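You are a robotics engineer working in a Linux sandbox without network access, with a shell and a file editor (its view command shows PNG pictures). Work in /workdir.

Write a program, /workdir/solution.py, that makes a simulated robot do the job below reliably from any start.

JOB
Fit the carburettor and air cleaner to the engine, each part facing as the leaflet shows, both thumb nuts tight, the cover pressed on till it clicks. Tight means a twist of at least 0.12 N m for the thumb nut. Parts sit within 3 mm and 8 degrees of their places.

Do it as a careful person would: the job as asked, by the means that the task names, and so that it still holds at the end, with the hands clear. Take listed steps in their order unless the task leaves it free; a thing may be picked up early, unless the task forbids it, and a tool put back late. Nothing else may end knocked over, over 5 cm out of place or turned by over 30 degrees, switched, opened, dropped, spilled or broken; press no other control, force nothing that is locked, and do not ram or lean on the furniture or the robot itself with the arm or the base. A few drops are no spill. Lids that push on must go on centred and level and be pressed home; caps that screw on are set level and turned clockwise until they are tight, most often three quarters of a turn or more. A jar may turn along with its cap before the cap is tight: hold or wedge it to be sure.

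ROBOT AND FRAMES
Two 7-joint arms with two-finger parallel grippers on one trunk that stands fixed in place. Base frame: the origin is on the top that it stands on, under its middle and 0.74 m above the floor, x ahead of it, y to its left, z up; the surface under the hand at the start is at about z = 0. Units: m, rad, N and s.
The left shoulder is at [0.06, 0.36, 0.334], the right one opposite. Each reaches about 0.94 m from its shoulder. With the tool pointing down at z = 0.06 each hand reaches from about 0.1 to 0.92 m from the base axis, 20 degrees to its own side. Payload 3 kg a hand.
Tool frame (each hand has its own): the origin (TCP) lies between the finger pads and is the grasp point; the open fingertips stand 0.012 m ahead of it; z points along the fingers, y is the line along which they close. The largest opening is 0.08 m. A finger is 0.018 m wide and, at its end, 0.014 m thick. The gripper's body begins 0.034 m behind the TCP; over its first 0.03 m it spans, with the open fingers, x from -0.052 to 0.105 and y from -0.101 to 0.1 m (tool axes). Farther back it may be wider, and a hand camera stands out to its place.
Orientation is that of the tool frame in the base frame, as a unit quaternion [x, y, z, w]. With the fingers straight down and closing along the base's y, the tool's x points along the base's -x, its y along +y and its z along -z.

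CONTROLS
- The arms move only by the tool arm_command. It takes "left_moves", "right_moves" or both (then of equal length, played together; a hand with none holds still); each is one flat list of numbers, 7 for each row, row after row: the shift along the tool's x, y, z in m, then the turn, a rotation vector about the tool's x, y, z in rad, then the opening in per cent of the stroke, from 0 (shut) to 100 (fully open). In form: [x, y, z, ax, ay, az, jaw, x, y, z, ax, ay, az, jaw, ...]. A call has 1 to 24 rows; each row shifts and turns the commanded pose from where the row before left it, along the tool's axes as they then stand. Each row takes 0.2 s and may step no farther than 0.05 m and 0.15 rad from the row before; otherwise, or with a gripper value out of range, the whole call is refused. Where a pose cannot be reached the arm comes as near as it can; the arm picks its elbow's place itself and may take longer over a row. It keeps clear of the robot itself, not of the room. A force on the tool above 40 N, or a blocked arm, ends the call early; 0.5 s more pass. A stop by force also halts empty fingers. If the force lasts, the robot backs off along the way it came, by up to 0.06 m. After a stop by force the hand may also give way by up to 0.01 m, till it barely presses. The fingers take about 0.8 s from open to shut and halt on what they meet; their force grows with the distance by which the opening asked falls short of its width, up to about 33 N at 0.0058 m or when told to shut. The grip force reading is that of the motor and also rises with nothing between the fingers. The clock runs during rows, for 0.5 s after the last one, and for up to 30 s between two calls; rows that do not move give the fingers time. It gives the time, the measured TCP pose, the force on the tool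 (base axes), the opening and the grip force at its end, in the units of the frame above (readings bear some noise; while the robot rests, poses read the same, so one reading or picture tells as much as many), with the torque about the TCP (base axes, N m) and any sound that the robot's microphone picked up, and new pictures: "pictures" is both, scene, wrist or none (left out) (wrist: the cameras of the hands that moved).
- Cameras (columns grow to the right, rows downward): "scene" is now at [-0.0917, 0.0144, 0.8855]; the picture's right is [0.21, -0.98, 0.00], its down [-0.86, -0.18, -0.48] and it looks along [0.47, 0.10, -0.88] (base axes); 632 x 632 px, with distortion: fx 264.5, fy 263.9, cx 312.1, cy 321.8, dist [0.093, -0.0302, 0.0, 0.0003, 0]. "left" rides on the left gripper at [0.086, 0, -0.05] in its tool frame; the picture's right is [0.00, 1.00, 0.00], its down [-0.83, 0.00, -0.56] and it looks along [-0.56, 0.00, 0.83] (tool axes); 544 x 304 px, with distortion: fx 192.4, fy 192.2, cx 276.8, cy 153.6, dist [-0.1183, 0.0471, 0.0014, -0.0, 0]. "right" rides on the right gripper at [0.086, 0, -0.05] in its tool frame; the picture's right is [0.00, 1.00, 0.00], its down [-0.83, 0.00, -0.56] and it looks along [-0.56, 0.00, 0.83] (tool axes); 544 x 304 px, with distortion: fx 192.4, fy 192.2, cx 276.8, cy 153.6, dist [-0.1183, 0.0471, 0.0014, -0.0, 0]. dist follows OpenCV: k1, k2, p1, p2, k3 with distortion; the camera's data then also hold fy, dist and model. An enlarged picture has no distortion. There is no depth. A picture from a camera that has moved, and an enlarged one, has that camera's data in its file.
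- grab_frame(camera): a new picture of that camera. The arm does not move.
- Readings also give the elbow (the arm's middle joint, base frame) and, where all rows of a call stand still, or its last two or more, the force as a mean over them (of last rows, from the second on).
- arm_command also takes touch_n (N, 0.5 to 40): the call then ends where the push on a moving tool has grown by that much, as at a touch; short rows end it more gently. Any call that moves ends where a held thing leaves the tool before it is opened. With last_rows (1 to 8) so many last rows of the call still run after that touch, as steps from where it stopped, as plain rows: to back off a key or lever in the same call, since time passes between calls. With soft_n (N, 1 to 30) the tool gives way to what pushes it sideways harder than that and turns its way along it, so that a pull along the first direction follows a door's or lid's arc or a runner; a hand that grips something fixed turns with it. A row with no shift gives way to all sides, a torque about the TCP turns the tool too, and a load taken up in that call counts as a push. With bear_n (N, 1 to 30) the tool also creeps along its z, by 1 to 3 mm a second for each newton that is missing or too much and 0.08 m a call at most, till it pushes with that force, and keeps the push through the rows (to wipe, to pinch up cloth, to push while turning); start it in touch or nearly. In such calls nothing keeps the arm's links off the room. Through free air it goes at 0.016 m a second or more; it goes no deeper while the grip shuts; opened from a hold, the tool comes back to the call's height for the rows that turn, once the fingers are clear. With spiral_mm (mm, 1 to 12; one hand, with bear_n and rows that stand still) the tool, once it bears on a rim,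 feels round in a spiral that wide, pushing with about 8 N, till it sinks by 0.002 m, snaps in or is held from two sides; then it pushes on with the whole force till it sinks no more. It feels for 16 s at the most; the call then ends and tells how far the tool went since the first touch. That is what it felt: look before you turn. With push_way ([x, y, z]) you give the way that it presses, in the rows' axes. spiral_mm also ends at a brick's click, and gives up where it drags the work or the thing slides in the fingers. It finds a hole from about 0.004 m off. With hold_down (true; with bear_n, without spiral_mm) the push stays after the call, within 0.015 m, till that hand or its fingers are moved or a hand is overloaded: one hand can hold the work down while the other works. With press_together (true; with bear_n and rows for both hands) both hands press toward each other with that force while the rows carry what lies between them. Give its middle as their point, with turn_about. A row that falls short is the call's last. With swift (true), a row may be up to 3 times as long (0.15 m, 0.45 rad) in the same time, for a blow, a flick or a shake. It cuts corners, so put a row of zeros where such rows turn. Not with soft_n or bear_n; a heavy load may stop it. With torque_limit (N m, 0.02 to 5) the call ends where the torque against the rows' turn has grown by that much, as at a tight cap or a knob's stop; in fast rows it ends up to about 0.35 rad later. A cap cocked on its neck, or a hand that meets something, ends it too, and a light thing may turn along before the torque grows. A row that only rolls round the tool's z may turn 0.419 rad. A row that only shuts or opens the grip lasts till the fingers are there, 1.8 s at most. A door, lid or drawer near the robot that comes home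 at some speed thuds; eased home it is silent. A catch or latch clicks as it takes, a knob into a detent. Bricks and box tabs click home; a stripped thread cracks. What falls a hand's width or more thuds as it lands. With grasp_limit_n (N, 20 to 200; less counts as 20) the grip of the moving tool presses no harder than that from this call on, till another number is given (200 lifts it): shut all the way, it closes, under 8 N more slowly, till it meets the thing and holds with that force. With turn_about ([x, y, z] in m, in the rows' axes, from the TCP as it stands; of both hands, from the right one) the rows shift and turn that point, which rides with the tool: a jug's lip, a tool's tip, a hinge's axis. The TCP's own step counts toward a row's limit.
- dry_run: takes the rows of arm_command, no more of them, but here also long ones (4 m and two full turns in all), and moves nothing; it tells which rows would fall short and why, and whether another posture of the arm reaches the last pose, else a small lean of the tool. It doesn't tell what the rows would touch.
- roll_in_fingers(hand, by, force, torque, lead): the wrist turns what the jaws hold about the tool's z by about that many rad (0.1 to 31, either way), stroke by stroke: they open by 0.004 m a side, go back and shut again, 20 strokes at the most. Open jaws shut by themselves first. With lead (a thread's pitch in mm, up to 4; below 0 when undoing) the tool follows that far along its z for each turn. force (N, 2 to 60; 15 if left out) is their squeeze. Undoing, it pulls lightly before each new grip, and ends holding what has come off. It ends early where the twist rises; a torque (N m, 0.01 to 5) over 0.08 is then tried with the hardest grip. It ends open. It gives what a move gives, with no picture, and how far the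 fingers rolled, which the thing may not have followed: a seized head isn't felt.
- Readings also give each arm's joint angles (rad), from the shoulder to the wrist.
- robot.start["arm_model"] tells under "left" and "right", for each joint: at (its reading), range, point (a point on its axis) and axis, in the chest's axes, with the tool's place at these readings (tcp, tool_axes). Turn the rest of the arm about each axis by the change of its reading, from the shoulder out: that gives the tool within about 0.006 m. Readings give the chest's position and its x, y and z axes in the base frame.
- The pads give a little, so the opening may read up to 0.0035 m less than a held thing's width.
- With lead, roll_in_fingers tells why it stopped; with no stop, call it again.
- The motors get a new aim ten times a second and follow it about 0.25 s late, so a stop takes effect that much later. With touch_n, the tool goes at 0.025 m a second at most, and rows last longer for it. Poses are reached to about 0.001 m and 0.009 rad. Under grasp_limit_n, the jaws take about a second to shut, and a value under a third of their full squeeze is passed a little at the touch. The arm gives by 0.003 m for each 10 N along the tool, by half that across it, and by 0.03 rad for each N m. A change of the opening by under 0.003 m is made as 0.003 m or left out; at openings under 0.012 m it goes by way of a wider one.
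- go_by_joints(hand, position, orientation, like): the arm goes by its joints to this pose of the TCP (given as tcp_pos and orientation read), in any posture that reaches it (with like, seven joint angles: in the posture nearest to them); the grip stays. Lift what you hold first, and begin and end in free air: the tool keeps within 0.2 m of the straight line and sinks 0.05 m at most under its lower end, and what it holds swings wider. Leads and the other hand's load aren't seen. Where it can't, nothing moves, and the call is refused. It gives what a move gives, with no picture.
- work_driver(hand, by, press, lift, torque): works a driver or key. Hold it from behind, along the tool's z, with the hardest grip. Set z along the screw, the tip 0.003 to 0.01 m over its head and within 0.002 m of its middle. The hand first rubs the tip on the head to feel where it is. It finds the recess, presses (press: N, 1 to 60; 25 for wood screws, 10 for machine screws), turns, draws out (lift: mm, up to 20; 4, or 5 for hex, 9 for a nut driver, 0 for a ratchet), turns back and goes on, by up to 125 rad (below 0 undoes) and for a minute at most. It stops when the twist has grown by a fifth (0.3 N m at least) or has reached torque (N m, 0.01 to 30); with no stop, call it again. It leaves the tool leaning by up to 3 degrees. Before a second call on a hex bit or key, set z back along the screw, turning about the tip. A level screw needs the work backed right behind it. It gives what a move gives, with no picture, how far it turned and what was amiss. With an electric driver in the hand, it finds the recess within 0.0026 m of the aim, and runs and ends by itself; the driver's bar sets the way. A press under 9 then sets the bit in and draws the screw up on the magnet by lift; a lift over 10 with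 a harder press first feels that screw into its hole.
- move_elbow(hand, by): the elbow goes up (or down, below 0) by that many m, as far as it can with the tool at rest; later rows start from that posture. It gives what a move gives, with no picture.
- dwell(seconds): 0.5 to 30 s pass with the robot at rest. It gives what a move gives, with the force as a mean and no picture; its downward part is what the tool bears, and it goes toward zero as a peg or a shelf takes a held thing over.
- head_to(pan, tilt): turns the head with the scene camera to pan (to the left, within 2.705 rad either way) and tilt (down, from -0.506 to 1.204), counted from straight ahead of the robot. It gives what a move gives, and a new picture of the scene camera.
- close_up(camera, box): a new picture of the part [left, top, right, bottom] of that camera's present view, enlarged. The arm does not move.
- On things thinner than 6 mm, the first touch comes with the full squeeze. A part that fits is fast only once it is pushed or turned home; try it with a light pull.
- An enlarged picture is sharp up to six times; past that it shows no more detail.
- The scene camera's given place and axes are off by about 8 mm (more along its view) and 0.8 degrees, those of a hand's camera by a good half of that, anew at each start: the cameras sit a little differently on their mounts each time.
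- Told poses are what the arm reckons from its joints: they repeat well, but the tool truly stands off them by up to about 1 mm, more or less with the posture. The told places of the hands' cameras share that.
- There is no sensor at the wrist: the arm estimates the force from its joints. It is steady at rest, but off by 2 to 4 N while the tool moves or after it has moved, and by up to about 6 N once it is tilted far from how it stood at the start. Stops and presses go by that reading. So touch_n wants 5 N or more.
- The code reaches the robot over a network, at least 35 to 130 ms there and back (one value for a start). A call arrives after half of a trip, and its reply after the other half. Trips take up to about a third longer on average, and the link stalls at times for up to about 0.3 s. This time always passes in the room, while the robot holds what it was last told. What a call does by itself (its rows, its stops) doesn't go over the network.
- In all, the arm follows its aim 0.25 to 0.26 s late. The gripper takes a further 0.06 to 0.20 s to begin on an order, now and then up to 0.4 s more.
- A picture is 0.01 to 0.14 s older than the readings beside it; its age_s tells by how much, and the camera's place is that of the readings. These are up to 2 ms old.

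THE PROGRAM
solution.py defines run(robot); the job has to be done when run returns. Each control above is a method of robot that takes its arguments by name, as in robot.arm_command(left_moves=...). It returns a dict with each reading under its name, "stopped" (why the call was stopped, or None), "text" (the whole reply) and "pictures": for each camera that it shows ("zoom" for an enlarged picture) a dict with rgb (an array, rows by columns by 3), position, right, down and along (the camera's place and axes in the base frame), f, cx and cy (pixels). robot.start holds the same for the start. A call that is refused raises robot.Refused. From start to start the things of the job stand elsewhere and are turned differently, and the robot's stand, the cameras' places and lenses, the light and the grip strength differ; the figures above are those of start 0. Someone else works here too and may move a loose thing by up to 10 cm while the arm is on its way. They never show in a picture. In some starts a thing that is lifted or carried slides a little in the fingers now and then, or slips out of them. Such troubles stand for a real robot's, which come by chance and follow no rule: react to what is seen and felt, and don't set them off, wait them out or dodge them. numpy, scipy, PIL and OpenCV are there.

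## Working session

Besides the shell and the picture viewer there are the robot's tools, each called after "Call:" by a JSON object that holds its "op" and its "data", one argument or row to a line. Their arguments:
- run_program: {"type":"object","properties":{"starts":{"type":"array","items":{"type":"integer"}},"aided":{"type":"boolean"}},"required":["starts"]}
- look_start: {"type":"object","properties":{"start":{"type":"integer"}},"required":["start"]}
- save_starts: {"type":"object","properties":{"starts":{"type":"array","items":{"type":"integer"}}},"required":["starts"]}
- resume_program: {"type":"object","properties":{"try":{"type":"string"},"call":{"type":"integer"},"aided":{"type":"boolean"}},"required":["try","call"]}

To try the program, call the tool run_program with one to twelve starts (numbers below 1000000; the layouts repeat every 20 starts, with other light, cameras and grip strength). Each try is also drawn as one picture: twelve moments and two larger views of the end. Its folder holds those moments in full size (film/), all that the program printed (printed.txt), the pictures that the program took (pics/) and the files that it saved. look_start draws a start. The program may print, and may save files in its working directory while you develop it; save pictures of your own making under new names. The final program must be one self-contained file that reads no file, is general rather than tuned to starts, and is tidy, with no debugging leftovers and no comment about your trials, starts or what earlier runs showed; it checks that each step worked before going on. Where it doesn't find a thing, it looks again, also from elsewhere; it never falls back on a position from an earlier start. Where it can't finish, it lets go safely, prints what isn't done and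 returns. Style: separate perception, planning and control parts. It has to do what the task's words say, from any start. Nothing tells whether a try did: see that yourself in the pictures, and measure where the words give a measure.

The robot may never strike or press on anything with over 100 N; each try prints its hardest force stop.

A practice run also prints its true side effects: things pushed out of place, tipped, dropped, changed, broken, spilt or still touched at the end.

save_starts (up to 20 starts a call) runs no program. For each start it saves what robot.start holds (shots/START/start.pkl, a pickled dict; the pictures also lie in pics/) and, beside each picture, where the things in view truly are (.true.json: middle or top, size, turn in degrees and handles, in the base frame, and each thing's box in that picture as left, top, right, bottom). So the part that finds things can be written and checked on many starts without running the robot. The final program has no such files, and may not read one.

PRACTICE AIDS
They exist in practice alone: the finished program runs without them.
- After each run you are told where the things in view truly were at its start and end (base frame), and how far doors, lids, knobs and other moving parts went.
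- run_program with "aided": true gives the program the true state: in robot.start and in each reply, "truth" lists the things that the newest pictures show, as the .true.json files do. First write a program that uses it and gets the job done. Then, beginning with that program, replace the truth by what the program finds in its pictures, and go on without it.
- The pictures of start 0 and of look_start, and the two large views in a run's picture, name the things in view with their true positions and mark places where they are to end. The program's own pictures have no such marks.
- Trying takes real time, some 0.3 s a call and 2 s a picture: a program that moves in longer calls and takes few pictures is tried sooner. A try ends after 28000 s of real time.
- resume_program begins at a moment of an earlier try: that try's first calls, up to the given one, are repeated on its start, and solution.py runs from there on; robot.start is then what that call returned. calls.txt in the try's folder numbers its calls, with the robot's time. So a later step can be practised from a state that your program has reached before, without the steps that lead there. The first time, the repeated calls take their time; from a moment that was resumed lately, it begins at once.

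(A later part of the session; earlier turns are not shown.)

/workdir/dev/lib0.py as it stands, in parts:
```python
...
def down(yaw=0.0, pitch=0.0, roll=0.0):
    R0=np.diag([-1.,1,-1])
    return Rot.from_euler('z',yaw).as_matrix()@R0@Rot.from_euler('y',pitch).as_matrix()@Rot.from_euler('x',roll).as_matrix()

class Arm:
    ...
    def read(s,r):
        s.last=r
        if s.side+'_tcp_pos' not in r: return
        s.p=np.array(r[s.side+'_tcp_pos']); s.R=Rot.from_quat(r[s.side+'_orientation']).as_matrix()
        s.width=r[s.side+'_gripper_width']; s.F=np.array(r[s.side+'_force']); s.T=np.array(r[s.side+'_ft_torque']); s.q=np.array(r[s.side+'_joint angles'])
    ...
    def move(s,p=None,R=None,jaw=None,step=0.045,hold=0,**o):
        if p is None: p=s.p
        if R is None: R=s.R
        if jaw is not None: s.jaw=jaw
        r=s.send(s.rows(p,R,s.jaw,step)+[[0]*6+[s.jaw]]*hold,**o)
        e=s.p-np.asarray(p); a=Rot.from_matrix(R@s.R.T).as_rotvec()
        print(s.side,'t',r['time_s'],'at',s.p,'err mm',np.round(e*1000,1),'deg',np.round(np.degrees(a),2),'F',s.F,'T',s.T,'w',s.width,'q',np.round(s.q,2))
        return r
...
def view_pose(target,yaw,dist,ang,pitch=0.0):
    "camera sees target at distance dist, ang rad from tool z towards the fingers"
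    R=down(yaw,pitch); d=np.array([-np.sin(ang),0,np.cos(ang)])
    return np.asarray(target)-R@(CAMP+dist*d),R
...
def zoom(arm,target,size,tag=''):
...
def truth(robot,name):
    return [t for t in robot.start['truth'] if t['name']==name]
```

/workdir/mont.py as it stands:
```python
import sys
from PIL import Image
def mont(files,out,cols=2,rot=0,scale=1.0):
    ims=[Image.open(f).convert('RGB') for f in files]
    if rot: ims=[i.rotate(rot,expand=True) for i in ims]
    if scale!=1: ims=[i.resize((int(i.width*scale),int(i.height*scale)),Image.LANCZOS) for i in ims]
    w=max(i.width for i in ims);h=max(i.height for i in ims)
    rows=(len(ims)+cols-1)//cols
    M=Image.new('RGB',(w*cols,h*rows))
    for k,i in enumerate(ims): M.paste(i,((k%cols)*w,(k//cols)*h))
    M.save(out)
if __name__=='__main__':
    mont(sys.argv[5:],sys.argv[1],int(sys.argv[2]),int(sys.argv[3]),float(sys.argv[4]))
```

View /workdir/pics/a.png

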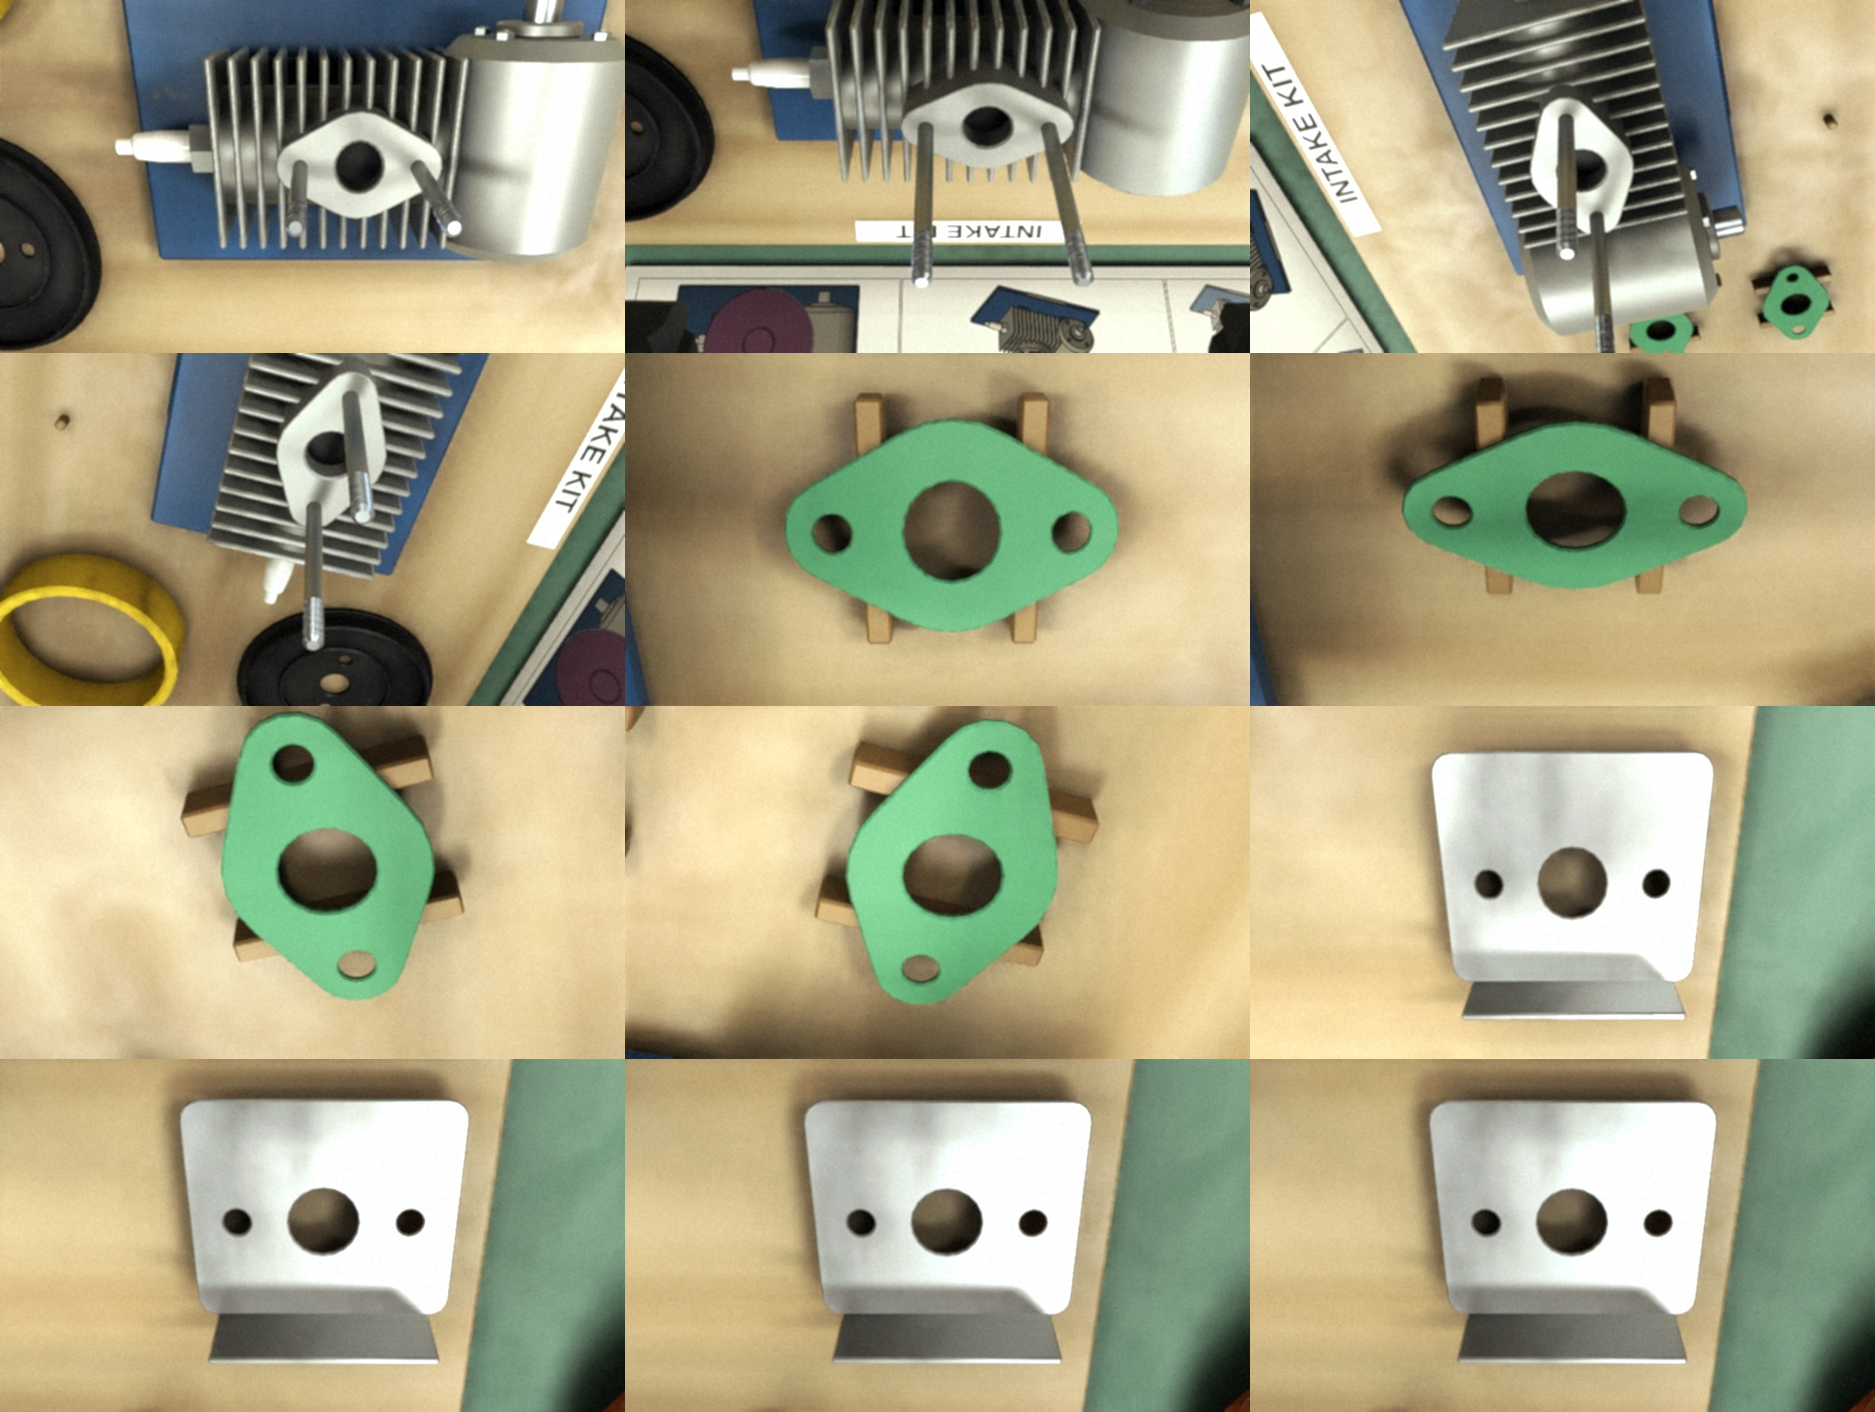

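View /workdir/pics/b.png

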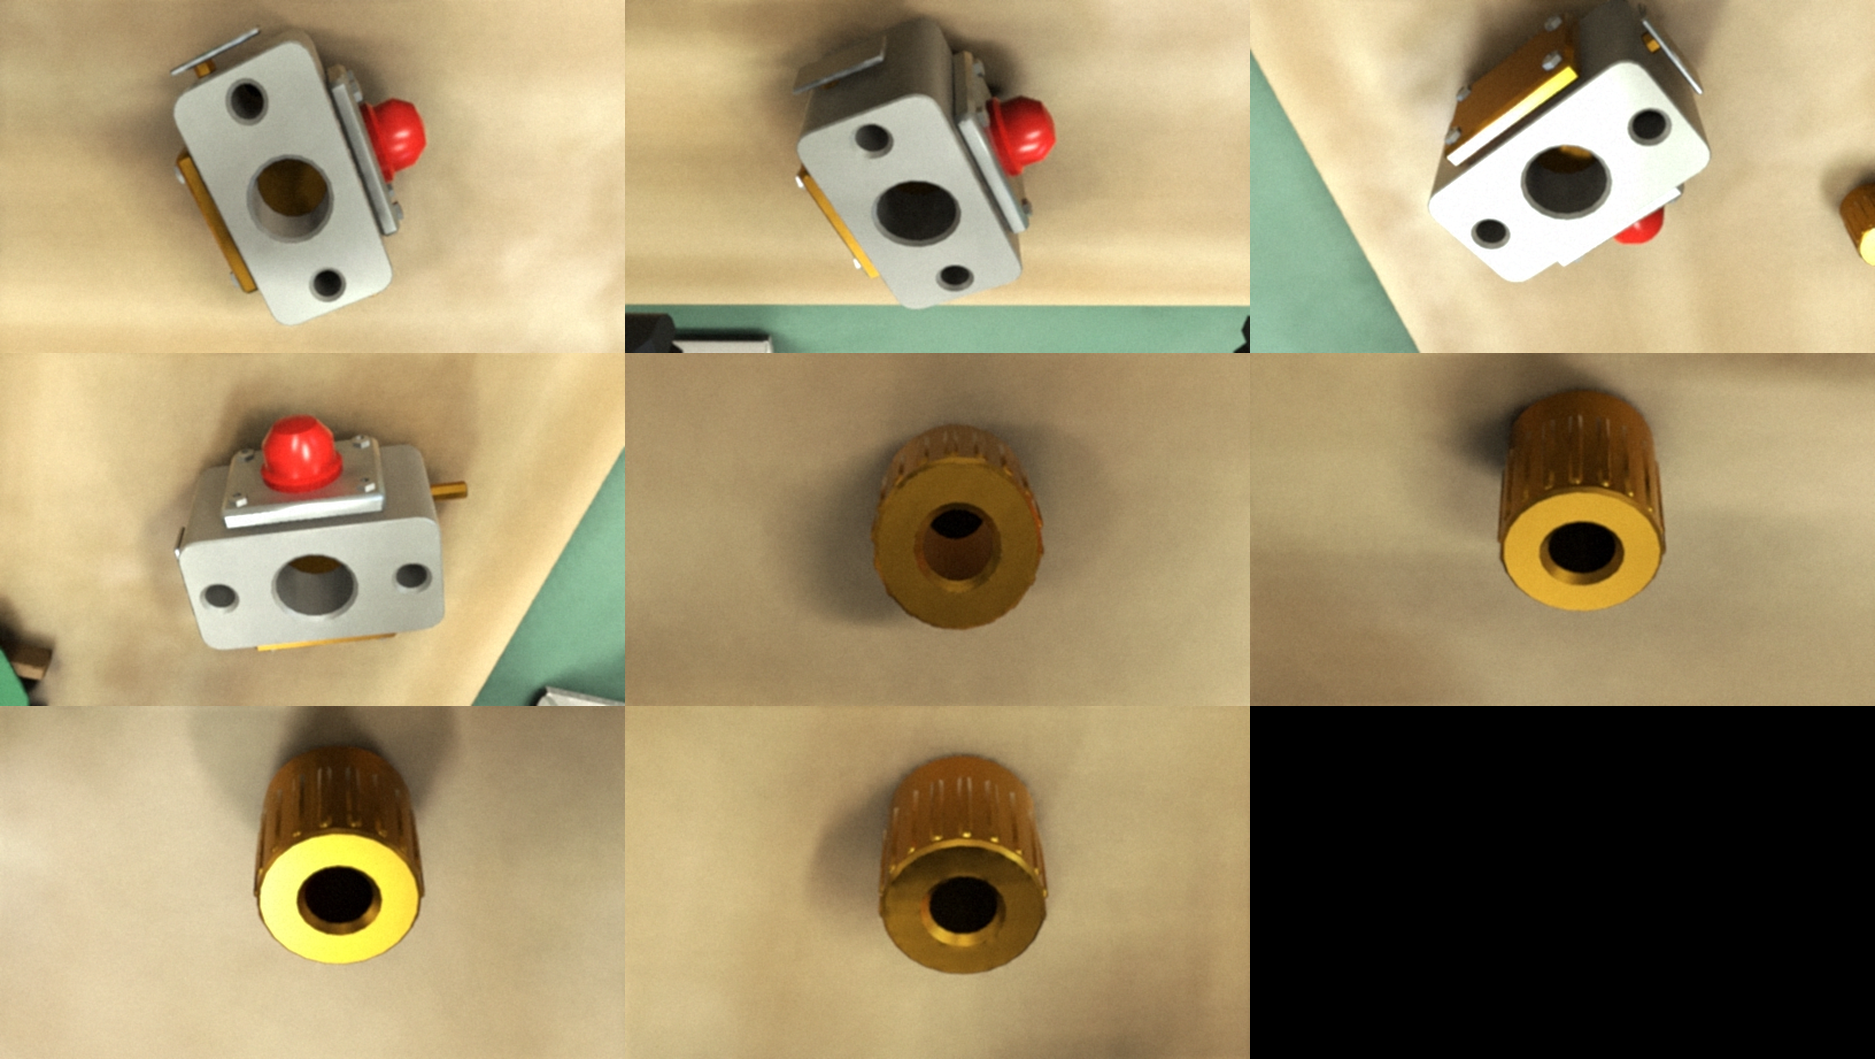

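```bash
cd /workdir; R=runs/003_start1; sed -n 30,58p $R/printed.txt | cut -c1-330; python3 mont.py pics/a.png 4 0 0.7 $R/film/0[5-9]*.png $R/film/1*.png
```

```text
left t 43.1 at [0.3457 0.4153 0.135 ] err mm [ 0.1 -0.1  0. ] deg [0. 0. 0.] F [0.8 0.3 1.1] T [0.06 0.13 0.15] w 0.0799 q [-0.78 -0.42  0.79  3.03  0.64  0.5  -0.61]
left t 44.3 at [0.3178 0.4147 0.1345] err mm [35.9 -0.3 -0.5] deg [-0.23  0.    0.23] F [0.1 1.2 1.2] T [-0.13  0.05  0.19] w 0.0799 q [-1.15 -1.12  1.4   3.03  1.35  1.14 -1.04]
left t 45.1 at [0.3158 0.4151 0.1334] err mm [33.9  0.1 31. ] deg [0.   0.   0.11] F [-0.1  1.3  1.1] T [-0.01  0.04  0.09] w 0.0799 q [-1.18 -1.27  1.46  3.03  1.42  1.29 -1.07]
left t 46.0 at [0.3157 0.415  0.1333] err mm [-0.1 -0.1 -0.1] deg [ 0.11 -0.    0.  ] F [-0.1  1.2  1.1] T [0.   0.03 0.09] w 0.0799 q [-1.18 -1.27  1.45  3.03  1.42  1.29 -1.07]
left t 46.9 at [0.3157 0.415  0.1333] err mm [17.9  4.2  0. ] deg [1.00e-01 7.00e-02 7.46e+01] F [-0.1  1.2  1.1] T [0.   0.02 0.08] w 0.0799 q [-1.18 -1.27  1.45  3.03  1.42  1.29 -1.07]
left t 47.7 at [0.3157 0.415  0.1333] err mm [17.9  4.2 21.2] deg [1.00e-01 7.00e-02 7.46e+01] F [-0.1  1.2  1.1] T [0.   0.02 0.09] w 0.0799 q [-1.18 -1.27  1.45  3.03  1.42  1.29 -1.07]
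left t 48.6 at [0.3157 0.415  0.1333] err mm [0. 0. 0.] deg [0. 0. 0.] F [-0.1  1.1  1.1] T [0.01 0.03 0.08] w 0.0799 q [-1.18 -1.27  1.45  3.03  1.42  1.29 -1.07]
left t 49.4 at [0.3157 0.415  0.1333] err mm [17.9 -4.2  0. ] deg [ 1.000e-01 -7.000e-02 -7.437e+01] F [0.  1.2 1.1] T [0.01 0.04 0.08] w 0.0799 q [-1.18 -1.27  1.45  3.03  1.42  1.29 -1.07]
left t 50.2 at [0.3157 0.415  0.1333] err mm [17.9 -4.2 21.2] deg [ 1.000e-01 -7.000e-02 -7.437e+01] F [0.  1.2 1. ] T [0.   0.04 0.08] w 0.0799 q [-1.18 -1.27  1.45  3.03  1.42  1.29 -1.07]
left t 51.1 at [0.3157 0.415  0.1333] err mm [ 0.   0.  -8.4] deg [0. 0. 0.] F [0.  1.2 1.1] T [0.01 0.04 0.08] w 0.0799 q [-1.18 -1.27  1.45  3.03  1.42  1.29 -1.07]
left t 52.7 at [0.4994 0.3203 0.1326] err mm [ 0.5  0.3 -0.7] deg [ 0.   -0.23  0.11] F [-0.3  0.8  0.8] T [-0.15  0.14  0.08] w 0.0799 q [-1.48 -1.26  1.61  2.47  1.4   1.31 -0.78]
left t 53.5 at [0.4984 0.32   0.1418] err mm [-0.5  0.   0.1] deg [ 0.11  0.   -0.34] F [0.5 1.2 0.6] T [0.04 0.22 0.13] w 0.0799 q [-1.47 -1.25  1.58  2.48  1.38  1.31 -0.77]
left t 54.5 at [0.4984 0.3201 0.1416] err mm [ 0.   0.1 -0.2] deg [0. 0. 0.] F [0.3 1.2 0.7] T [0.05 0.21 0.13] w 0.0799 q [-1.47 -1.25  1.59  2.48  1.38  1.32 -0.77]
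left t 55.5 at [0.4308 0.3199 0.1412] err mm [-0.7 -0.1 -0.4] deg [-0.11  0.34  0.23] F [ 0.5 -0.2  0.5] T [0.17 0.22 0.  ] w 0.0799 q [-1.26 -1.26  1.53  2.69  1.4   1.31 -0.79]
left t 56.3 at [0.4326 0.3201 0.1073] err mm [1.1 0.1 0.3] deg [-0.23 -0.34 -0.34] F [0.  0.3 1.2] T [0.   0.11 0.09] w 0.0799 q [-1.3  -1.26  1.64  2.67  1.48  1.26 -0.8 ]
left t 57.2 at [0.432  0.3201 0.117 ] err mm [-0.6  0.  -0.3] deg [0. 0. 0.] F [-0.1  0.   1.1] T [ 0.05  0.16 -0.08] w 0.0799 q [-1.29 -1.26  1.61  2.68  1.46  1.27 -0.8 ]
left t 59.8 at [0.4524 0.3097 0.1172] err mm [ 0.1 -0.7  0.2] deg [ 0.07 -0.09  0.01] F [ 0.7  1.3 -0.1] T [-0.23  0.3   0.08] w 0.0799 q [-1.33 -1.3   1.62  2.61  1.48  1.32  0.52]
left t 60.6 at [0.4527 0.311  0.1172] err mm [ 0.4  0.6 -0.1] deg [ 0.07 -0.09  0.01] F [ 0.2  1.4 -0.4] T [-0.2  0.2  0.1] w 0.0799 q [-1.33 -1.3   1.62  2.61  1.48  1.31  0.52]
left t 61.5 at [0.4527 0.3109 0.1172] err mm [ 0.  -0.1 -0.1] deg [0. 0. 0.] F [ 0.3  1.3 -0.4] T [-0.19  0.2   0.09] w 0.0799 q [-1.33 -1.3   1.62  2.61  1.48  1.31  0.52]
left t 65.9 at [0.4518 0.3298 0.117 ] err mm [-0.5  0.2 -0.2] deg [0.03 0.41 0.56] F [0.3 0.7 1.4] T [-0.03  0.05  0.05] w 0.0799 q [-1.37 -1.2   1.63  2.63  1.44  1.22 -2.13]
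left t 66.7 at [0.4534 0.3296 0.1171] err mm [ 1.1 -0.  -0.2] deg [ 0.02 -0.16 -0.42] F [0.  0.8 0.1] T [-0.13 -0.05  0.03] w 0.0799 q [-1.38 -1.2   1.63  2.62  1.43  1.23 -2.12]
left t 67.7 at [0.4532 0.3296 0.1171] err mm [-0.2  0.   0. ] deg [ 0.07  0.09 -0.  ] F [0.  0.7 0.2] T [-0.12 -0.05  0.02] w 0.0799 q [-1.38 -1.2   1.63  2.62  1.43  1.23 -2.12]
left t 70.3 at [0.4355 0.3649 0.1174] err mm [-0.3 -0.1  0.3] deg [0.11 0.23 0.11] F [ 0.7 -0.2  1. ] T [0.14 0.1  0.13] w 0.0799 q [-1.41 -1.26  1.61  2.68  1.47  1.27 -0.93]
left t 71.1 at [0.4354 0.3648 0.0942] err mm [-0.4 -0.2 -0.8] deg [-0.23 -0.34 -0.11] F [-0.5  0.6  1.4] T [0.02 0.16 0.1 ] w 0.0799 q [-1.44 -1.25  1.69  2.66  1.52  1.24 -0.93]
left t 72.0 at [0.4355 0.3648 0.0946] err mm [0.1 0.  0.4] deg [-0.    0.11  0.  ] F [-0.5  0.6  1.6] T [0.01 0.16 0.1 ] w 0.0799 q [-1.44 -1.25  1.69  2.66  1.52  1.24 -0.93]
left t 73.0 at [0.3842 0.3652 0.0947] err mm [-0.1  0.2  0.1] deg [-0.11  0.    0.  ] F [0.2 0.3 1.7] T [0.02 0.2  0.06] w 0.0799 q [-1.28 -1.25  1.66  2.82  1.55  1.23 -0.95]
left t 73.8 at [0.3838 0.3649 0.0682] err mm [-0.5 -0.1 -0.2] deg [ 0.34 -0.11  0.  ] F [0.2 0.7 1.3] T [-0.08  0.27  0.1 ] w 0.0799 q [-1.34 -1.23  1.76  2.8   1.64  1.2  -0.98]
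left t 74.8 at [0.3842 0.3647 0.0768] err mm [ 0.4 -0.2  0.5] deg [0. 0. 0.] F [-0.9  0.6  0.5] T [-0.21  0.29 -0.03] w 0.0799 q [-1.32 -1.24  1.73  2.81  1.61  1.22 -0.97]
left t 77.3 at [0.3852 0.3773 0.0766] err mm [-0.2  0.2 -0.2] deg [ 0.02  0.16 -0.24] F [ 0.7 -0.3  0.9] T [0.   0.16 0.05] w 0.0799 q [-1.36 -1.22  1.74  2.81  1.61  1.18  0.3 ]
```

View /workdir/pics/a.png

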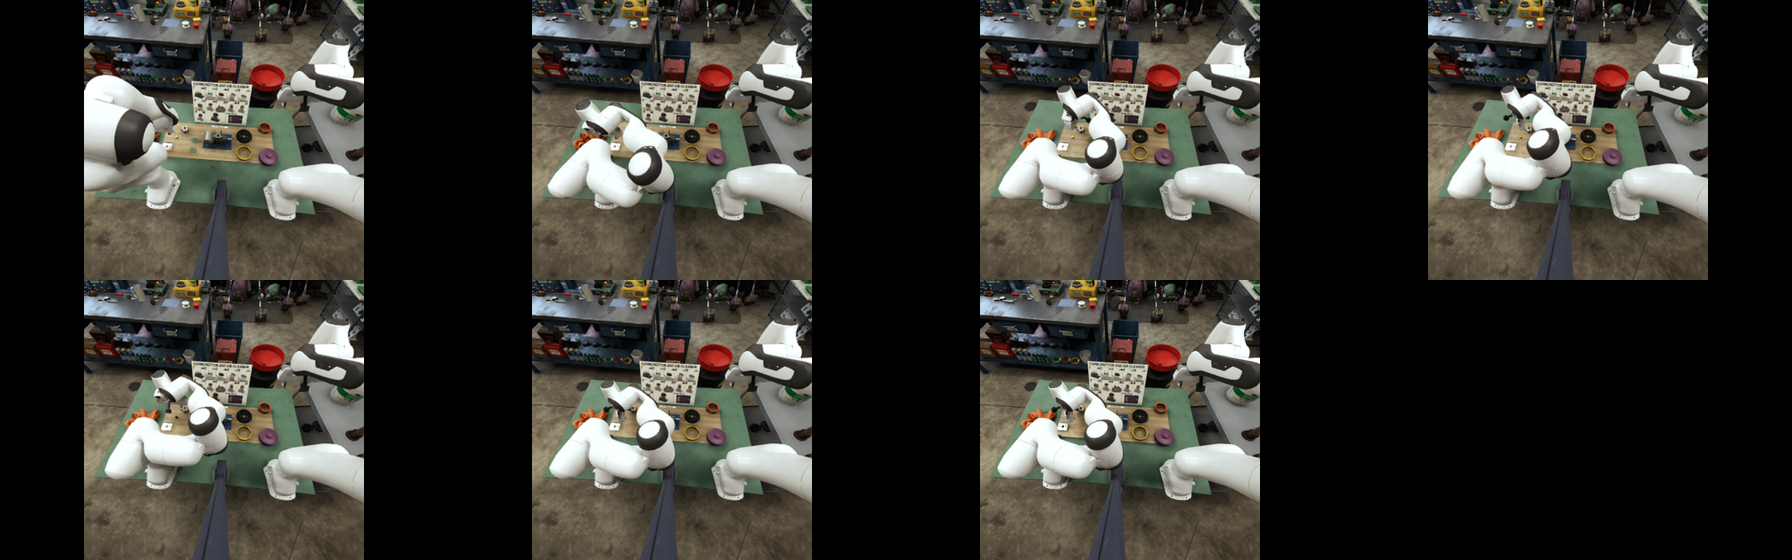

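```bash
cd /workdir
cat > dev/kin0.py <<'EOF'
import numpy as np, pickle
from scipy.spatial.transform import Rotation as Rot
class Chain:
    def __init__(s,start,side):
        m=start['arm_model'][side]; C=np.array(start['chest axes']).T; c=np.array(start['chest position'])
        s.at=np.array(m['at']); s.lim=np.array(m['range']); s.pt=np.array(m['point'])@C.T+c
        ax=np.array(m['axis'])@C.T; s.ax=ax/np.linalg.norm(ax,axis=1)[:,None]
        s.tcp=C@m['tcp']+c; s.R=C@np.array(m['tool_axes']).T
    def fk(s,q):
        n=len(q); R=np.tile(np.eye(3),(n,1,1)); t=np.zeros((n,3)); P=[];A=[]
        for j in range(7):
            P.append(R@s.pt[j]+t); A.append(R@s.ax[j])
            Rj=Rot.from_rotvec(np.outer(q[:,j]-s.at[j],s.ax[j])).as_matrix()
            t=t+np.einsum('nij,nj->ni',R,s.pt[j]-Rj@s.pt[j]); R=R@Rj
        return R@s.tcp+t,R@s.R,np.stack(P,1),np.stack(A,1)
    def ik(s,p,R,q,iters=60,margin=0.03):
        q=q.copy()
        for it in range(iters):
            pp,RR,P,A=s.fk(q)
            e=np.c_[p-pp,0.3*Rot.from_matrix(R@RR.transpose(0,2,1)).as_rotvec()]
            J=np.concatenate([np.cross(A,pp[:,None]-P),0.3*A],2).transpose(0,2,1)
            for k in range(2):
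                dq=(J.transpose(0,2,1)@np.linalg.solve(J@J.transpose(0,2,1)+1e-4*np.eye(6),e[...,None]))[...,0]
                blk=((q<=s.lim[:,0]+margin+1e-6)&(dq<0))|((q>=s.lim[:,1]-margin-1e-6)&(dq>0))
                J=J*~blk[:,None,:]
            dq*=np.minimum(1,0.3/(np.abs(dq).max(1,keepdims=True)+1e-9))
            q=np.clip(q+dq,s.lim[:,0]+margin,s.lim[:,1]-margin)
        return q,np.linalg.norm(e,axis=1)
if __name__=='__main__':
    np.set_printoptions(precision=3,suppress=True,linewidth=160)
    st=pickle.load(open('shots/1/start.pkl','rb')); c=Chain(st,'left')
    for sh in pickle.load(open('runs/003_start1/shots.pkl','rb'))[::3]:
        p,R,P,A=c.fk(sh['q'][None]); print((p[0]-sh['p'])*1000,Rot.from_matrix(R[0]@sh['R'].T).as_rotvec())
    p,R,P,A=c.fk(np.zeros((1,7)));print(p,R,P,A)
    p,R,P,A=Chain(st,'right').fk(np.zeros((1,7)));print(p,R,P,A)
    rng=np.random.default_rng(0)
    for z in [0.015,0.03,0.06,0.09,0.13,0.2,0.28]:
        for r in [0.14,0.17,0.2,0.23,0.26,0.29]:
            q0=rng.uniform(c.lim[:,0],c.lim[:,1],(200,7)); q0[:,3]=2.8; q0[:,1]*=0.5
            q,e=c.ik(np.array([0.06+r,0.36,z]),np.diag([-1.,1,-1]),q0)
            ok=e<1e-3
            if ok.any():
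                _,_,P,_=c.fk(q[ok]); k=np.argmin(np.abs(q[ok][:,4])+np.abs(q[ok][:,0])*0.3)
                print(z,r,ok.sum(),q[ok][k],P[k,3])
            else: print(z,r,0)
EOF
python3 dev/kin0.py
```

```text
[-0.384 -0.376 -0.072] [-0.001 -0.001 -0.001]
[ 0.315 -0.182 -0.215] [ 0.     0.001 -0.   ]
[ 0.263 -0.445  0.258] [-0.002 -0.002 -0.003]
[ 0.028 -0.269 -0.702] [ 0.    -0.001 -0.001]
[ 0.241  0.661 -0.161] [ 0.002 -0.001  0.001]
[-0.18  -0.153 -0.012] [-0.001 -0.001 -0.   ]
[-0.11  -0.385 -0.503] [-0.001 -0.    -0.001]
[[-0.028  0.36   1.241]] [[[ 1.  0.  0.]
  [-0.  1. -0.]
  [-0.  0.  1.]]] [[[ 0.06   0.36   0.334]
  [ 0.06   0.36   0.334]
  [ 0.06   0.36   0.65 ]
  [ 0.143  0.36   0.65 ]
  [ 0.06   0.36   1.034]
  [ 0.06   0.36   1.034]
  [-0.028  0.36   1.141]]] [[[ 0.  0. -1.]
  [ 0.  1.  0.]
  [-0.  0. -1.]
  [ 0.  1. -0.]
  [-0. -0. -1.]
  [ 0.  1.  0.]
  [-0.  0. -1.]]]
[[-0.028 -0.36   1.241]] [[[ 1.  0.  0.]
  [-0.  1.  0.]
  [-0. -0.  1.]]] [[[ 0.06  -0.36   0.334]
  [ 0.06  -0.36   0.334]
  [ 0.06  -0.36   0.65 ]
  [ 0.143 -0.36   0.65 ]
  [ 0.06  -0.36   1.034]
  [ 0.06  -0.36   1.034]
  [-0.028 -0.36   1.141]]] [[[ 0.  0.  1.]
  [ 0.  1.  0.]
  [-0.  0.  1.]
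  [ 0.  1. -0.]
  [ 0.  0.  1.]
  [-0.  1. -0.]
  [ 0.  0.  1.]]]
0.015 0.14 98 [ 0.891  0.312 -0.404  3.007  2.47   0.195 -1.975] [0.192 0.249 0.611]
0.015 0.17 117 [ 1.138  0.354 -0.596  2.993  2.21   0.245 -1.653] [0.175 0.222 0.607]
0.015 0.2 112 [ 1.268  0.408 -0.732  2.962  2.016  0.298 -1.455] [0.167 0.203 0.6  ]
0.015 0.23 137 [-0.694  0.506  0.9    3.007  1.126 -0.434 -0.947] [0.254 0.437 0.585]
0.015 0.26 132 [-0.283  0.323  0.472  3.007  0.756 -0.212 -0.578] [0.234 0.372 0.61 ]
0.015 0.29 131 [-0.011  0.288  0.028  2.981  0.064 -0.127 -0.047] [0.229 0.36  0.613]
0.03 0.14 38 [ 0.65   0.214 -0.246  3.007  2.525  0.09  -2.118] [0.188 0.288 0.626]
0.03 0.17 120 [ 0.963  0.235 -0.472  3.007  2.187  0.13  -1.688] [0.174 0.262 0.624]
0.03 0.2 116 [ 0.698  0.234 -0.271  2.948  2.044  0.07  -1.611] [0.19  0.28  0.623]
0.03 0.23 130 [ 0.7    0.396 -0.965  3.007 -1.283 -0.337  1.04 ] [0.23  0.305 0.607]
0.03 0.26 125 [ 0.205  0.234 -0.456  3.004 -0.952 -0.126  0.709] [0.21  0.366 0.624]
0.03 0.29 118 [ 0.008  0.21  -0.062  2.999 -0.19  -0.068  0.137] [0.207 0.364 0.626]
0.06 0.14 29 [-0.271  0.073  0.552  3.007  2.652 -0.082 -2.373] [0.162 0.343 0.644]
0.06 0.17 70 [-0.579  0.111  0.962  3.007  2.233 -0.115 -1.855] [0.166 0.348 0.643]
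0.06 0.2 72 [-0.914  0.239  1.276  3.007  1.84  -0.237 -1.494] [0.182 0.39  0.635]
0.06 0.23 60 [-1.046  0.505  1.308  2.922  1.714 -0.492 -1.507] [0.215 0.469 0.6  ]
0.06 0.26 134 [-1.55  -0.197  1.918  3.007  1.227  0.197 -0.846] [0.136 0.269 0.638]
0.06 0.29 141 [-0.839  0.079  0.659  3.007 -0.594  0.087  0.411] [0.158 0.393 0.644]
0.09 0.14 56 [ 1.019 -0.111 -0.82   3.007  2.771 -0.225 -2.578] [0.122 0.374 0.654]
0.09 0.17 66 [-1.532  0.245  1.862  3.007  2.28  -0.311 -1.965] [0.141 0.411 0.646]
0.09 0.2 52 [-1.347  0.503  1.649  2.992  1.906 -0.534 -1.644] [0.173 0.485 0.614]
0.09 0.23 54 [ 1.24   0.491 -1.509  2.876 -1.978 -0.538  1.776] [0.188 0.241 0.61 ]
0.09 0.26 39 [ 1.124  0.488 -1.368  2.758 -2.058 -0.546  1.908] [0.203 0.248 0.605]
0.09 0.29 119 [-0.994 -0.225  1.247  3.007  0.81   0.296 -0.543] [0.101 0.28  0.648]
0.13 0.14 17 [ 0.604 -0.283 -0.442  3.007  2.832 -0.409 -2.683] [0.066 0.398 0.658]
0.13 0.17 51 [ 1.335 -0.462 -1.021  3.003  2.322 -0.546 -2.035] [0.105 0.476 0.636]
0.13 0.2 36 [ 1.466 -0.413 -1.195  2.901  2.339 -0.546 -2.116] [0.126 0.466 0.635]
0.13 0.23 44 [-1.517  0.369  1.751  2.793  2.39  -0.546 -2.221] [0.146 0.456 0.634]
0.13 0.26 27 [-1.321  0.328  1.518  2.679  2.473 -0.546 -2.354] [0.166 0.442 0.632]
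0.13 0.29 135 [-0.807 -0.514  1.082  3.007  0.898  0.588 -0.592] [0.029 0.222 0.628]
0.2 0.14 0
0.2 0.17 0
0.2 0.2 0
0.2 0.23 0
0.2 0.26 81 [-0.945 -1.423  1.181  3.007  1.166  1.475 -0.82 ] [-0.058  0.066  0.411]
0.2 0.29 83 [-0.468 -0.695  0.598  3.007  0.521  0.809 -0.363] [-0.053  0.251  0.62 ]
0.28 0.14 0
0.28 0.17 0
0.28 0.2 0
0.28 0.23 85 [-0.624 -1.295  0.63   3.007  0.613  1.405 -0.543] [-0.144  0.153  0.484]
0.28 0.26 109 [ 0.013 -0.948 -0.014  2.983 -0.013  1.106  0.011] [-0.148  0.364  0.585]
0.28 0.29 86 [ 0.04  -0.805 -0.043  2.911 -0.036  1.035  0.029] [-0.11   0.37   0.612]
```

```bash
cd /workdir; sed -n '1,/^if __name__/p' dev/kin0.py | head -n -1 > dev/kin1.py; cat >> dev/kin1.py <<'EOF'
def seedq(c,side,p,R):
    sg=-1 if side=='left' else 1
    az=np.arctan2(p[1]-c.pt[0][1],p[0]-c.pt[0][0])
    q=np.array([[sg*az,0,0,2.3,0,0.6,a] for a in (-3,-1.5,0,1.5)])
    q,e=c.ik(np.asarray(p),R,q)
    k=np.argmin(e*1000+np.abs(q[:,2])+np.abs(q[:,4])+0.1*np.abs(q[:,6]+0.78))
    return q[k],e[k]
def goto(a,p,R):
    c=Chain(a.robot.start,a.side); q,e=seedq(c,a.side,p,R)
    try:
        r=a.robot.go_by_joints(hand=a.side,position=[float(v) for v in p],orientation=[float(v) for v in Rot.from_matrix(R).as_quat()],like=[float(v) for v in q])
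        a.read(r); print('goto',np.round(p,3),'t',r['time_s'],'e',round(e,4),np.round(q,2),'->',np.round(a.q,2),np.round((a.p-p)*1000,1),r['stopped'])
    except a.robot.Refused as ex: print('REFUSED',ex)
EOF
cat > dev/e1.py <<'EOF'
def run(robot):
    L=Arm(robot,'left'); Rr=Arm(robot,'right')
    goto(Rr,[0.45,-0.5,0.35],down())
    def looks(A,n,t,sz,views):
        for yaw,ang,dist,pitch in views:
            p,R=view_pose(t,yaw,dist,ang,pitch)
            if np.linalg.norm(p-A.p)>0.15:
                A.move([A.p[0],A.p[1],0.25]); goto(A,[p[0],p[1],0.25],R)
            A.move(p,R)
            zoom(A,t,sz,n)
    ins=truth(robot,'insulator block')[0]['centre']
    looks(L,'engine',[0.375,0.05,0.10],0.07,[(0,0.2,0.22,0),(0,0.65,0.21,0),(1.57,0.6,0.21,0),(-1.57,0.6,0.21,0),(0,0.9,0.21,-0.2)])
    looks(L,'baffle',[0.299,0.415,0.03],0.08,[(0,0.15,0.15,0.3),(1.4,0.5,0.15,0),(3.0,0.6,0.17,-0.4)])
    goto(L,[0.45,0.45,0.3],down())
    looks(Rr,'insulator',ins,0.07,[(1.3,0.2,0.15,0),(1.3,0.7,0.15,0),(2.9,0.6,0.15,0)])
    looks(Rr,'base',truth(robot,'filter base')[0]['centre'],0.13,[(0,0.2,0.2,0),(0,0.7,0.17,0),(1.5,0.7,0.17,0)])
    looks(Rr,'element',truth(robot,'pleated element')[0]['centre'],0.11,[(0,0.2,0.2,0),(0,0.8,0.17,0)])
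    looks(Rr,'sleeve',truth(robot,'pre-filter sleeve')[0]['centre'],0.13,[(0,0.2,0.2,0),(0,0.8,0.17,0)])
    looks(Rr,'cover',truth(robot,'filter cover')[0]['centre'],0.15,[(0,0.1,0.25,0),(3.0,0.8,0.2,0)])
    goto(Rr,[0.4,-0.2,0.35],down(np.pi/2,-0.9))
    goto(L,[0.4,0.1,0.35],down(0))
    zoom(Rr,[0.38,0.1,0.40],0.22,'grip')
    goto(L,[0.4,0.1,0.35],down(np.pi/2))
    zoom(Rr,[0.38,0.1,0.40],0.22,'grip')
    L.move(jaw=25,hold=5); zoom(L,L.p,0.06,'fingers')
    L.move(jaw=100,hold=5); zoom(L,L.p,0.07,'fingers')
EOF
cat dev/lib0.py dev/kin1.py dev/e1.py > solution.py
```

```text
(no output)
```

Call:
{"op": "run_program", "data": {
  "starts": [6],
  "aided": true
}}

```text
start 6: the program ran to its end; ended at 94 s after 65 calls; force stops 0; side effects: none; picture: runs/004_start6/film.png
truly, at the start (base frame, m): intake gasket middle [0.29, 0.225, 0.02], turned -90.0 degrees; insulator block middle [0.168, 0.203, 0.008], turned 176.0 degrees; baffle plate middle [0.299, 0.415, 0.031], turned -90.0 degrees; intake gasket middle [0.37, 0.225, 0.02], turned -90.0 degrees; new carburettor middle [0.461, 0.392, 0.027], turned -107.0 degrees; filter base middle [0.437, -0.145, 0.017], turned -90.0 degrees; pleated element middle [0.503, -0.282, 0.026], turned 12.0 degrees; pre-filter sleeve middle [0.288, -0.14, 0.025], turned -90.0 degrees; thumb nut middle [0.442, 0.271, 0.019], turned 10.0 degrees; thumb nut middle [0.18, 0.026, 0.009], turned 162.0 degrees; filter cover middle [0.27, -0.319, 0.038], turned -19.0 degrees; intake leaflet middle [0.652, 0.042, 0.133], turned -89.0 degrees; short engine middle [0.375, 0.055, 0.09], turned -90.0 degrees; intake kit board middle [0.375, 0.05, 0.01], turned -90.0 degrees
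truly, at the end (base frame, m): intake gasket middle [0.29, 0.225, 0.02], turned -90.0 degrees; insulator block middle [0.168, 0.203, 0.008], turned 176.0 degrees; baffle plate middle [0.299, 0.415, 0.031], turned -90.0 degrees; intake gasket middle [0.37, 0.225, 0.02], turned -90.0 degrees; new carburettor middle [0.461, 0.392, 0.027], turned -107.0 degrees; filter base middle [0.437, -0.145, 0.017], turned -90.0 degrees; pleated element middle [0.503, -0.282, 0.026], turned 12.0 degrees; pre-filter sleeve middle [0.288, -0.14, 0.025], turned -90.0 degrees; thumb nut middle [0.442, 0.271, 0.019], turned 10.0 degrees; thumb nut middle [0.18, 0.026, 0.009], turned 162.0 degrees; filter cover middle [0.27, -0.319, 0.038], turned -19.0 degrees; short engine middle [0.375, 0.055, 0.09], turned -90.0 degrees; intake kit board middle [0.375, 0.05, 0.01], turned -90.0 degrees; intake leaflet middle [0.652, 0.042, 0.133], turned -89.0 degrees
 -0.1] deg [0.34 0.   0.  ] F [ 0.1 -1.1  1.2] T [ 0.07 -0.1  -0.04] w 0.08 q [ 0.11  0.1   0.05  2.41 -0.02  0.63  0.17]
right t 62.7 at [ 0.4666 -0.2828  0.0943] err mm [-0.4 -0.8 -0.1] deg [-0.11  0.11  0.  ] F [-1.1 -2.9  1.8] T [ 0.46 -0.18  0.06] w 0.08 q [ 0.12  0.13  0.06  2.68 -0.02  0.33  0.2 ]
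right t 64.2 at [ 0.4668 -0.282   0.2505] err mm [0.2 0.8 0.5] deg [0. 0. 0.] F [-0.4  0.4  1. ] T [ 0.09 -0.1  -0.03] w 0.08 q [ 0.17 -0.29  0.02  2.61  0.01  0.81  0.18]
goto [ 0.334 -0.14   0.25 ] t 65.8 e 0.0 [ 0.65 -0.5   0.03  2.8   0.02  0.84  0.66] -> [ 0.63 -0.5   0.05  2.8   0.03  0.84  0.65] [-0.1  0.2  0.4] None
right t 66.8 at [ 0.3344 -0.1403  0.1704] err mm [ 0.1 -0.3 -0.6] deg [-0.11 -0.11  0.  ] F [ 0.  -1.1  2.3] T [ 0.14 -0.02  0.14] w 0.08 q [ 0.62 -0.28  0.06  2.87  0.04  0.56  0.65]
right t 69.0 at [ 0.2517 -0.1404  0.093 ] err mm [-0.3 -0.4 -0.4] deg [-0.23  0.    0.11] F [ 0.7 -0.1  1. ] T [ 0.08 -0.02  0.07] w 0.08 q [ 0.16 -0.17  0.87  3.03  0.55  0.25  0.49]
right t 70.5 at [ 0.2517 -0.1393  0.2503] err mm [0.  1.1 0.3] deg [ 0.57  0.11 -0.11] F [-0.5  1.3  1.6] T [-0.01 -0.1  -0.01] w 0.08 q [ 0.33 -0.85  0.59  2.93  0.5   1.03  0.47]
goto [ 0.331 -0.319  0.25 ] t 72.3 e 0.0 [ 0.14 -0.82  0.01  3.    0.01  0.96  0.14] -> [ 0.14 -0.82  0.01  3.    0.01  0.96  0.14] [-0.  -0.1 -0.5] None
right t 73.1 at [ 0.3312 -0.3189  0.2375] err mm [0.2 0.1 0.7] deg [ 0.    0.   -0.23] F [-0.7 -2.4  1.6] T [ 0.33 -0.16  0.15] w 0.08 q [ 0.14 -0.8   0.01  3.02  0.01  0.91  0.14]
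right t 78.6 at [ 0.3276 -0.3277  0.1269] err mm [ 0.7 -0.6 -0.4] deg [ 0.12  0.11 -0.2 ] F [-0.2 -1.3  3. ] T [ 0.22 -0.01  0.16] w 0.08 q [-0.79 -0.81  1.31  3.03  1.21  0.84 -3.65]
goto [ 0.4  -0.2   0.35] t 83.3 e 0.0 [ 1.14 -1.08 -1.02  2.81 -0.01  0.73 -1.24] -> [ 1.14 -1.07 -1.01  2.81  0.    0.74 -1.25] [ 0.  -0.2  0.3] None
goto [0.4  0.1  0.35] t 85.5 e 0.0 [ 0.63 -0.38  0.02  2.42  0.01  1.1   0.65] -> [ 0.63 -0.38  0.02  2.42  0.    1.1   0.65] [-0.3 -0.5  0. ] None
goto [0.4  0.1  0.35] t 88.4 e 0.0 [ 0.13 -0.43  0.48  2.41  0.22  1.12  2.05] -> [ 0.14 -0.43  0.47  2.42  0.22  1.12  2.05] [-0.2  0.2  0.1] None
left t 90.9 at [0.3998 0.1002 0.35  ] err mm [ 0.   0.  -0.1] deg [-0.    0.16 -0.  ] F [-0.8 -0.7  0.7] T [ 0.22 -0.12  0.2 ] w 0.02 q [ 0.14 -0.43  0.47  2.42  0.22  1.12  2.05]
left t 93.4 at [0.3998 0.1001 0.35  ] err mm [ 0.  -0.1  0. ] deg [0. 0. 0.] F [-0.8 -0.8  0.6] T [ 0.22 -0.12  0.19] w 0.0796 q [ 0.14 -0.43  0.47  2.42  0.22  1.12  2.05]
```

```bash
cd /workdir; R=runs/004_start6; Z=$(ls $R/pics/*zoom.png); python3 mont.py pics/a.png 3 0 1.1 $(echo "$Z" | head -12); python3 mont.py pics/b.png 3 0 1.1 $(echo "$Z" | tail -12); grep -n "goto\|REF\|STOP" $R/printed.txt | cut -c1-200 | head
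```

```text
1:goto [ 0.45 -0.5   0.35] t 2.4 e 0.0 [-0.34 -0.42 -0.    2.46 -0.    1.1  -0.34] -> [-0.33 -0.42 -0.01  2.46 -0.    1.1  -0.34] [-0.6 -0.3 -0.3] None
3:goto [0.417 0.05  0.25 ] t 6.0 e 0.0 [ 0.71 -0.11  0.01  2.43  0.    0.82  0.71] -> [ 0.62 -0.11  0.1   2.43  0.02  0.83  0.7 ] [-0.3 -0.7  0.2] None
10:goto [0.389 0.415 0.25 ] t 23.8 e 0.0 [-0.16 -0.37  0.01  2.64 -0.04  1.17 -0.12] -> [-0.16 -0.37  0.01  2.64 -0.04  1.16 -0.13] [-0.3  0.5  0.3] None
14:goto [0.45 0.45 0.3 ] t 36.3 e 0.0 [-0.23 -0.41  0.    2.59  0.    0.97 -0.23] -> [-0.22 -0.41 -0.    2.59 -0.    0.96 -0.23] [ 0.3  0.  -0.1] None
16:REFUSED it found no way there; nothing moved
21:goto [ 0.483 -0.145  0.25 ] t 50.8 e 0.0 [ 0.47 -0.11  0.    2.42  0.    0.82  0.47] -> [ 0.42 -0.11  0.05  2.42  0.01  0.82  0.47] [-0.3  0.   0. ] None
26:goto [ 0.549 -0.282  0.25 ] t 60.1 e 0.0 [ 0.16 -0.05 -0.    2.35 -0.    0.83  0.16] -> [ 0.1  -0.05  0.05  2.36  0.01  0.83  0.15] [-0.4 -0.3  0. ] None
30:goto [ 0.334 -0.14   0.25 ] t 65.8 e 0.0 [ 0.65 -0.5   0.03  2.8   0.02  0.84  0.66] -> [ 0.63 -0.5   0.05  2.8   0.03  0.84  0.65] [-0.1  0.2  0.4] None
34:goto [ 0.331 -0.319  0.25 ] t 72.3 e 0.0 [ 0.14 -0.82  0.01  3.    0.01  0.96  0.14] -> [ 0.14 -0.82  0.01  3.    0.01  0.96  0.14] [-0.  -0.1 -0.5] None
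37:goto [ 0.4  -0.2   0.35] t 83.3 e 0.0 [ 1.14 -1.08 -1.02  2.81 -0.01  0.73 -1.24] -> [ 1.14 -1.07 -1.01  2.81  0.    0.74 -1.25] [ 0.  -0.2  0.3] None
```

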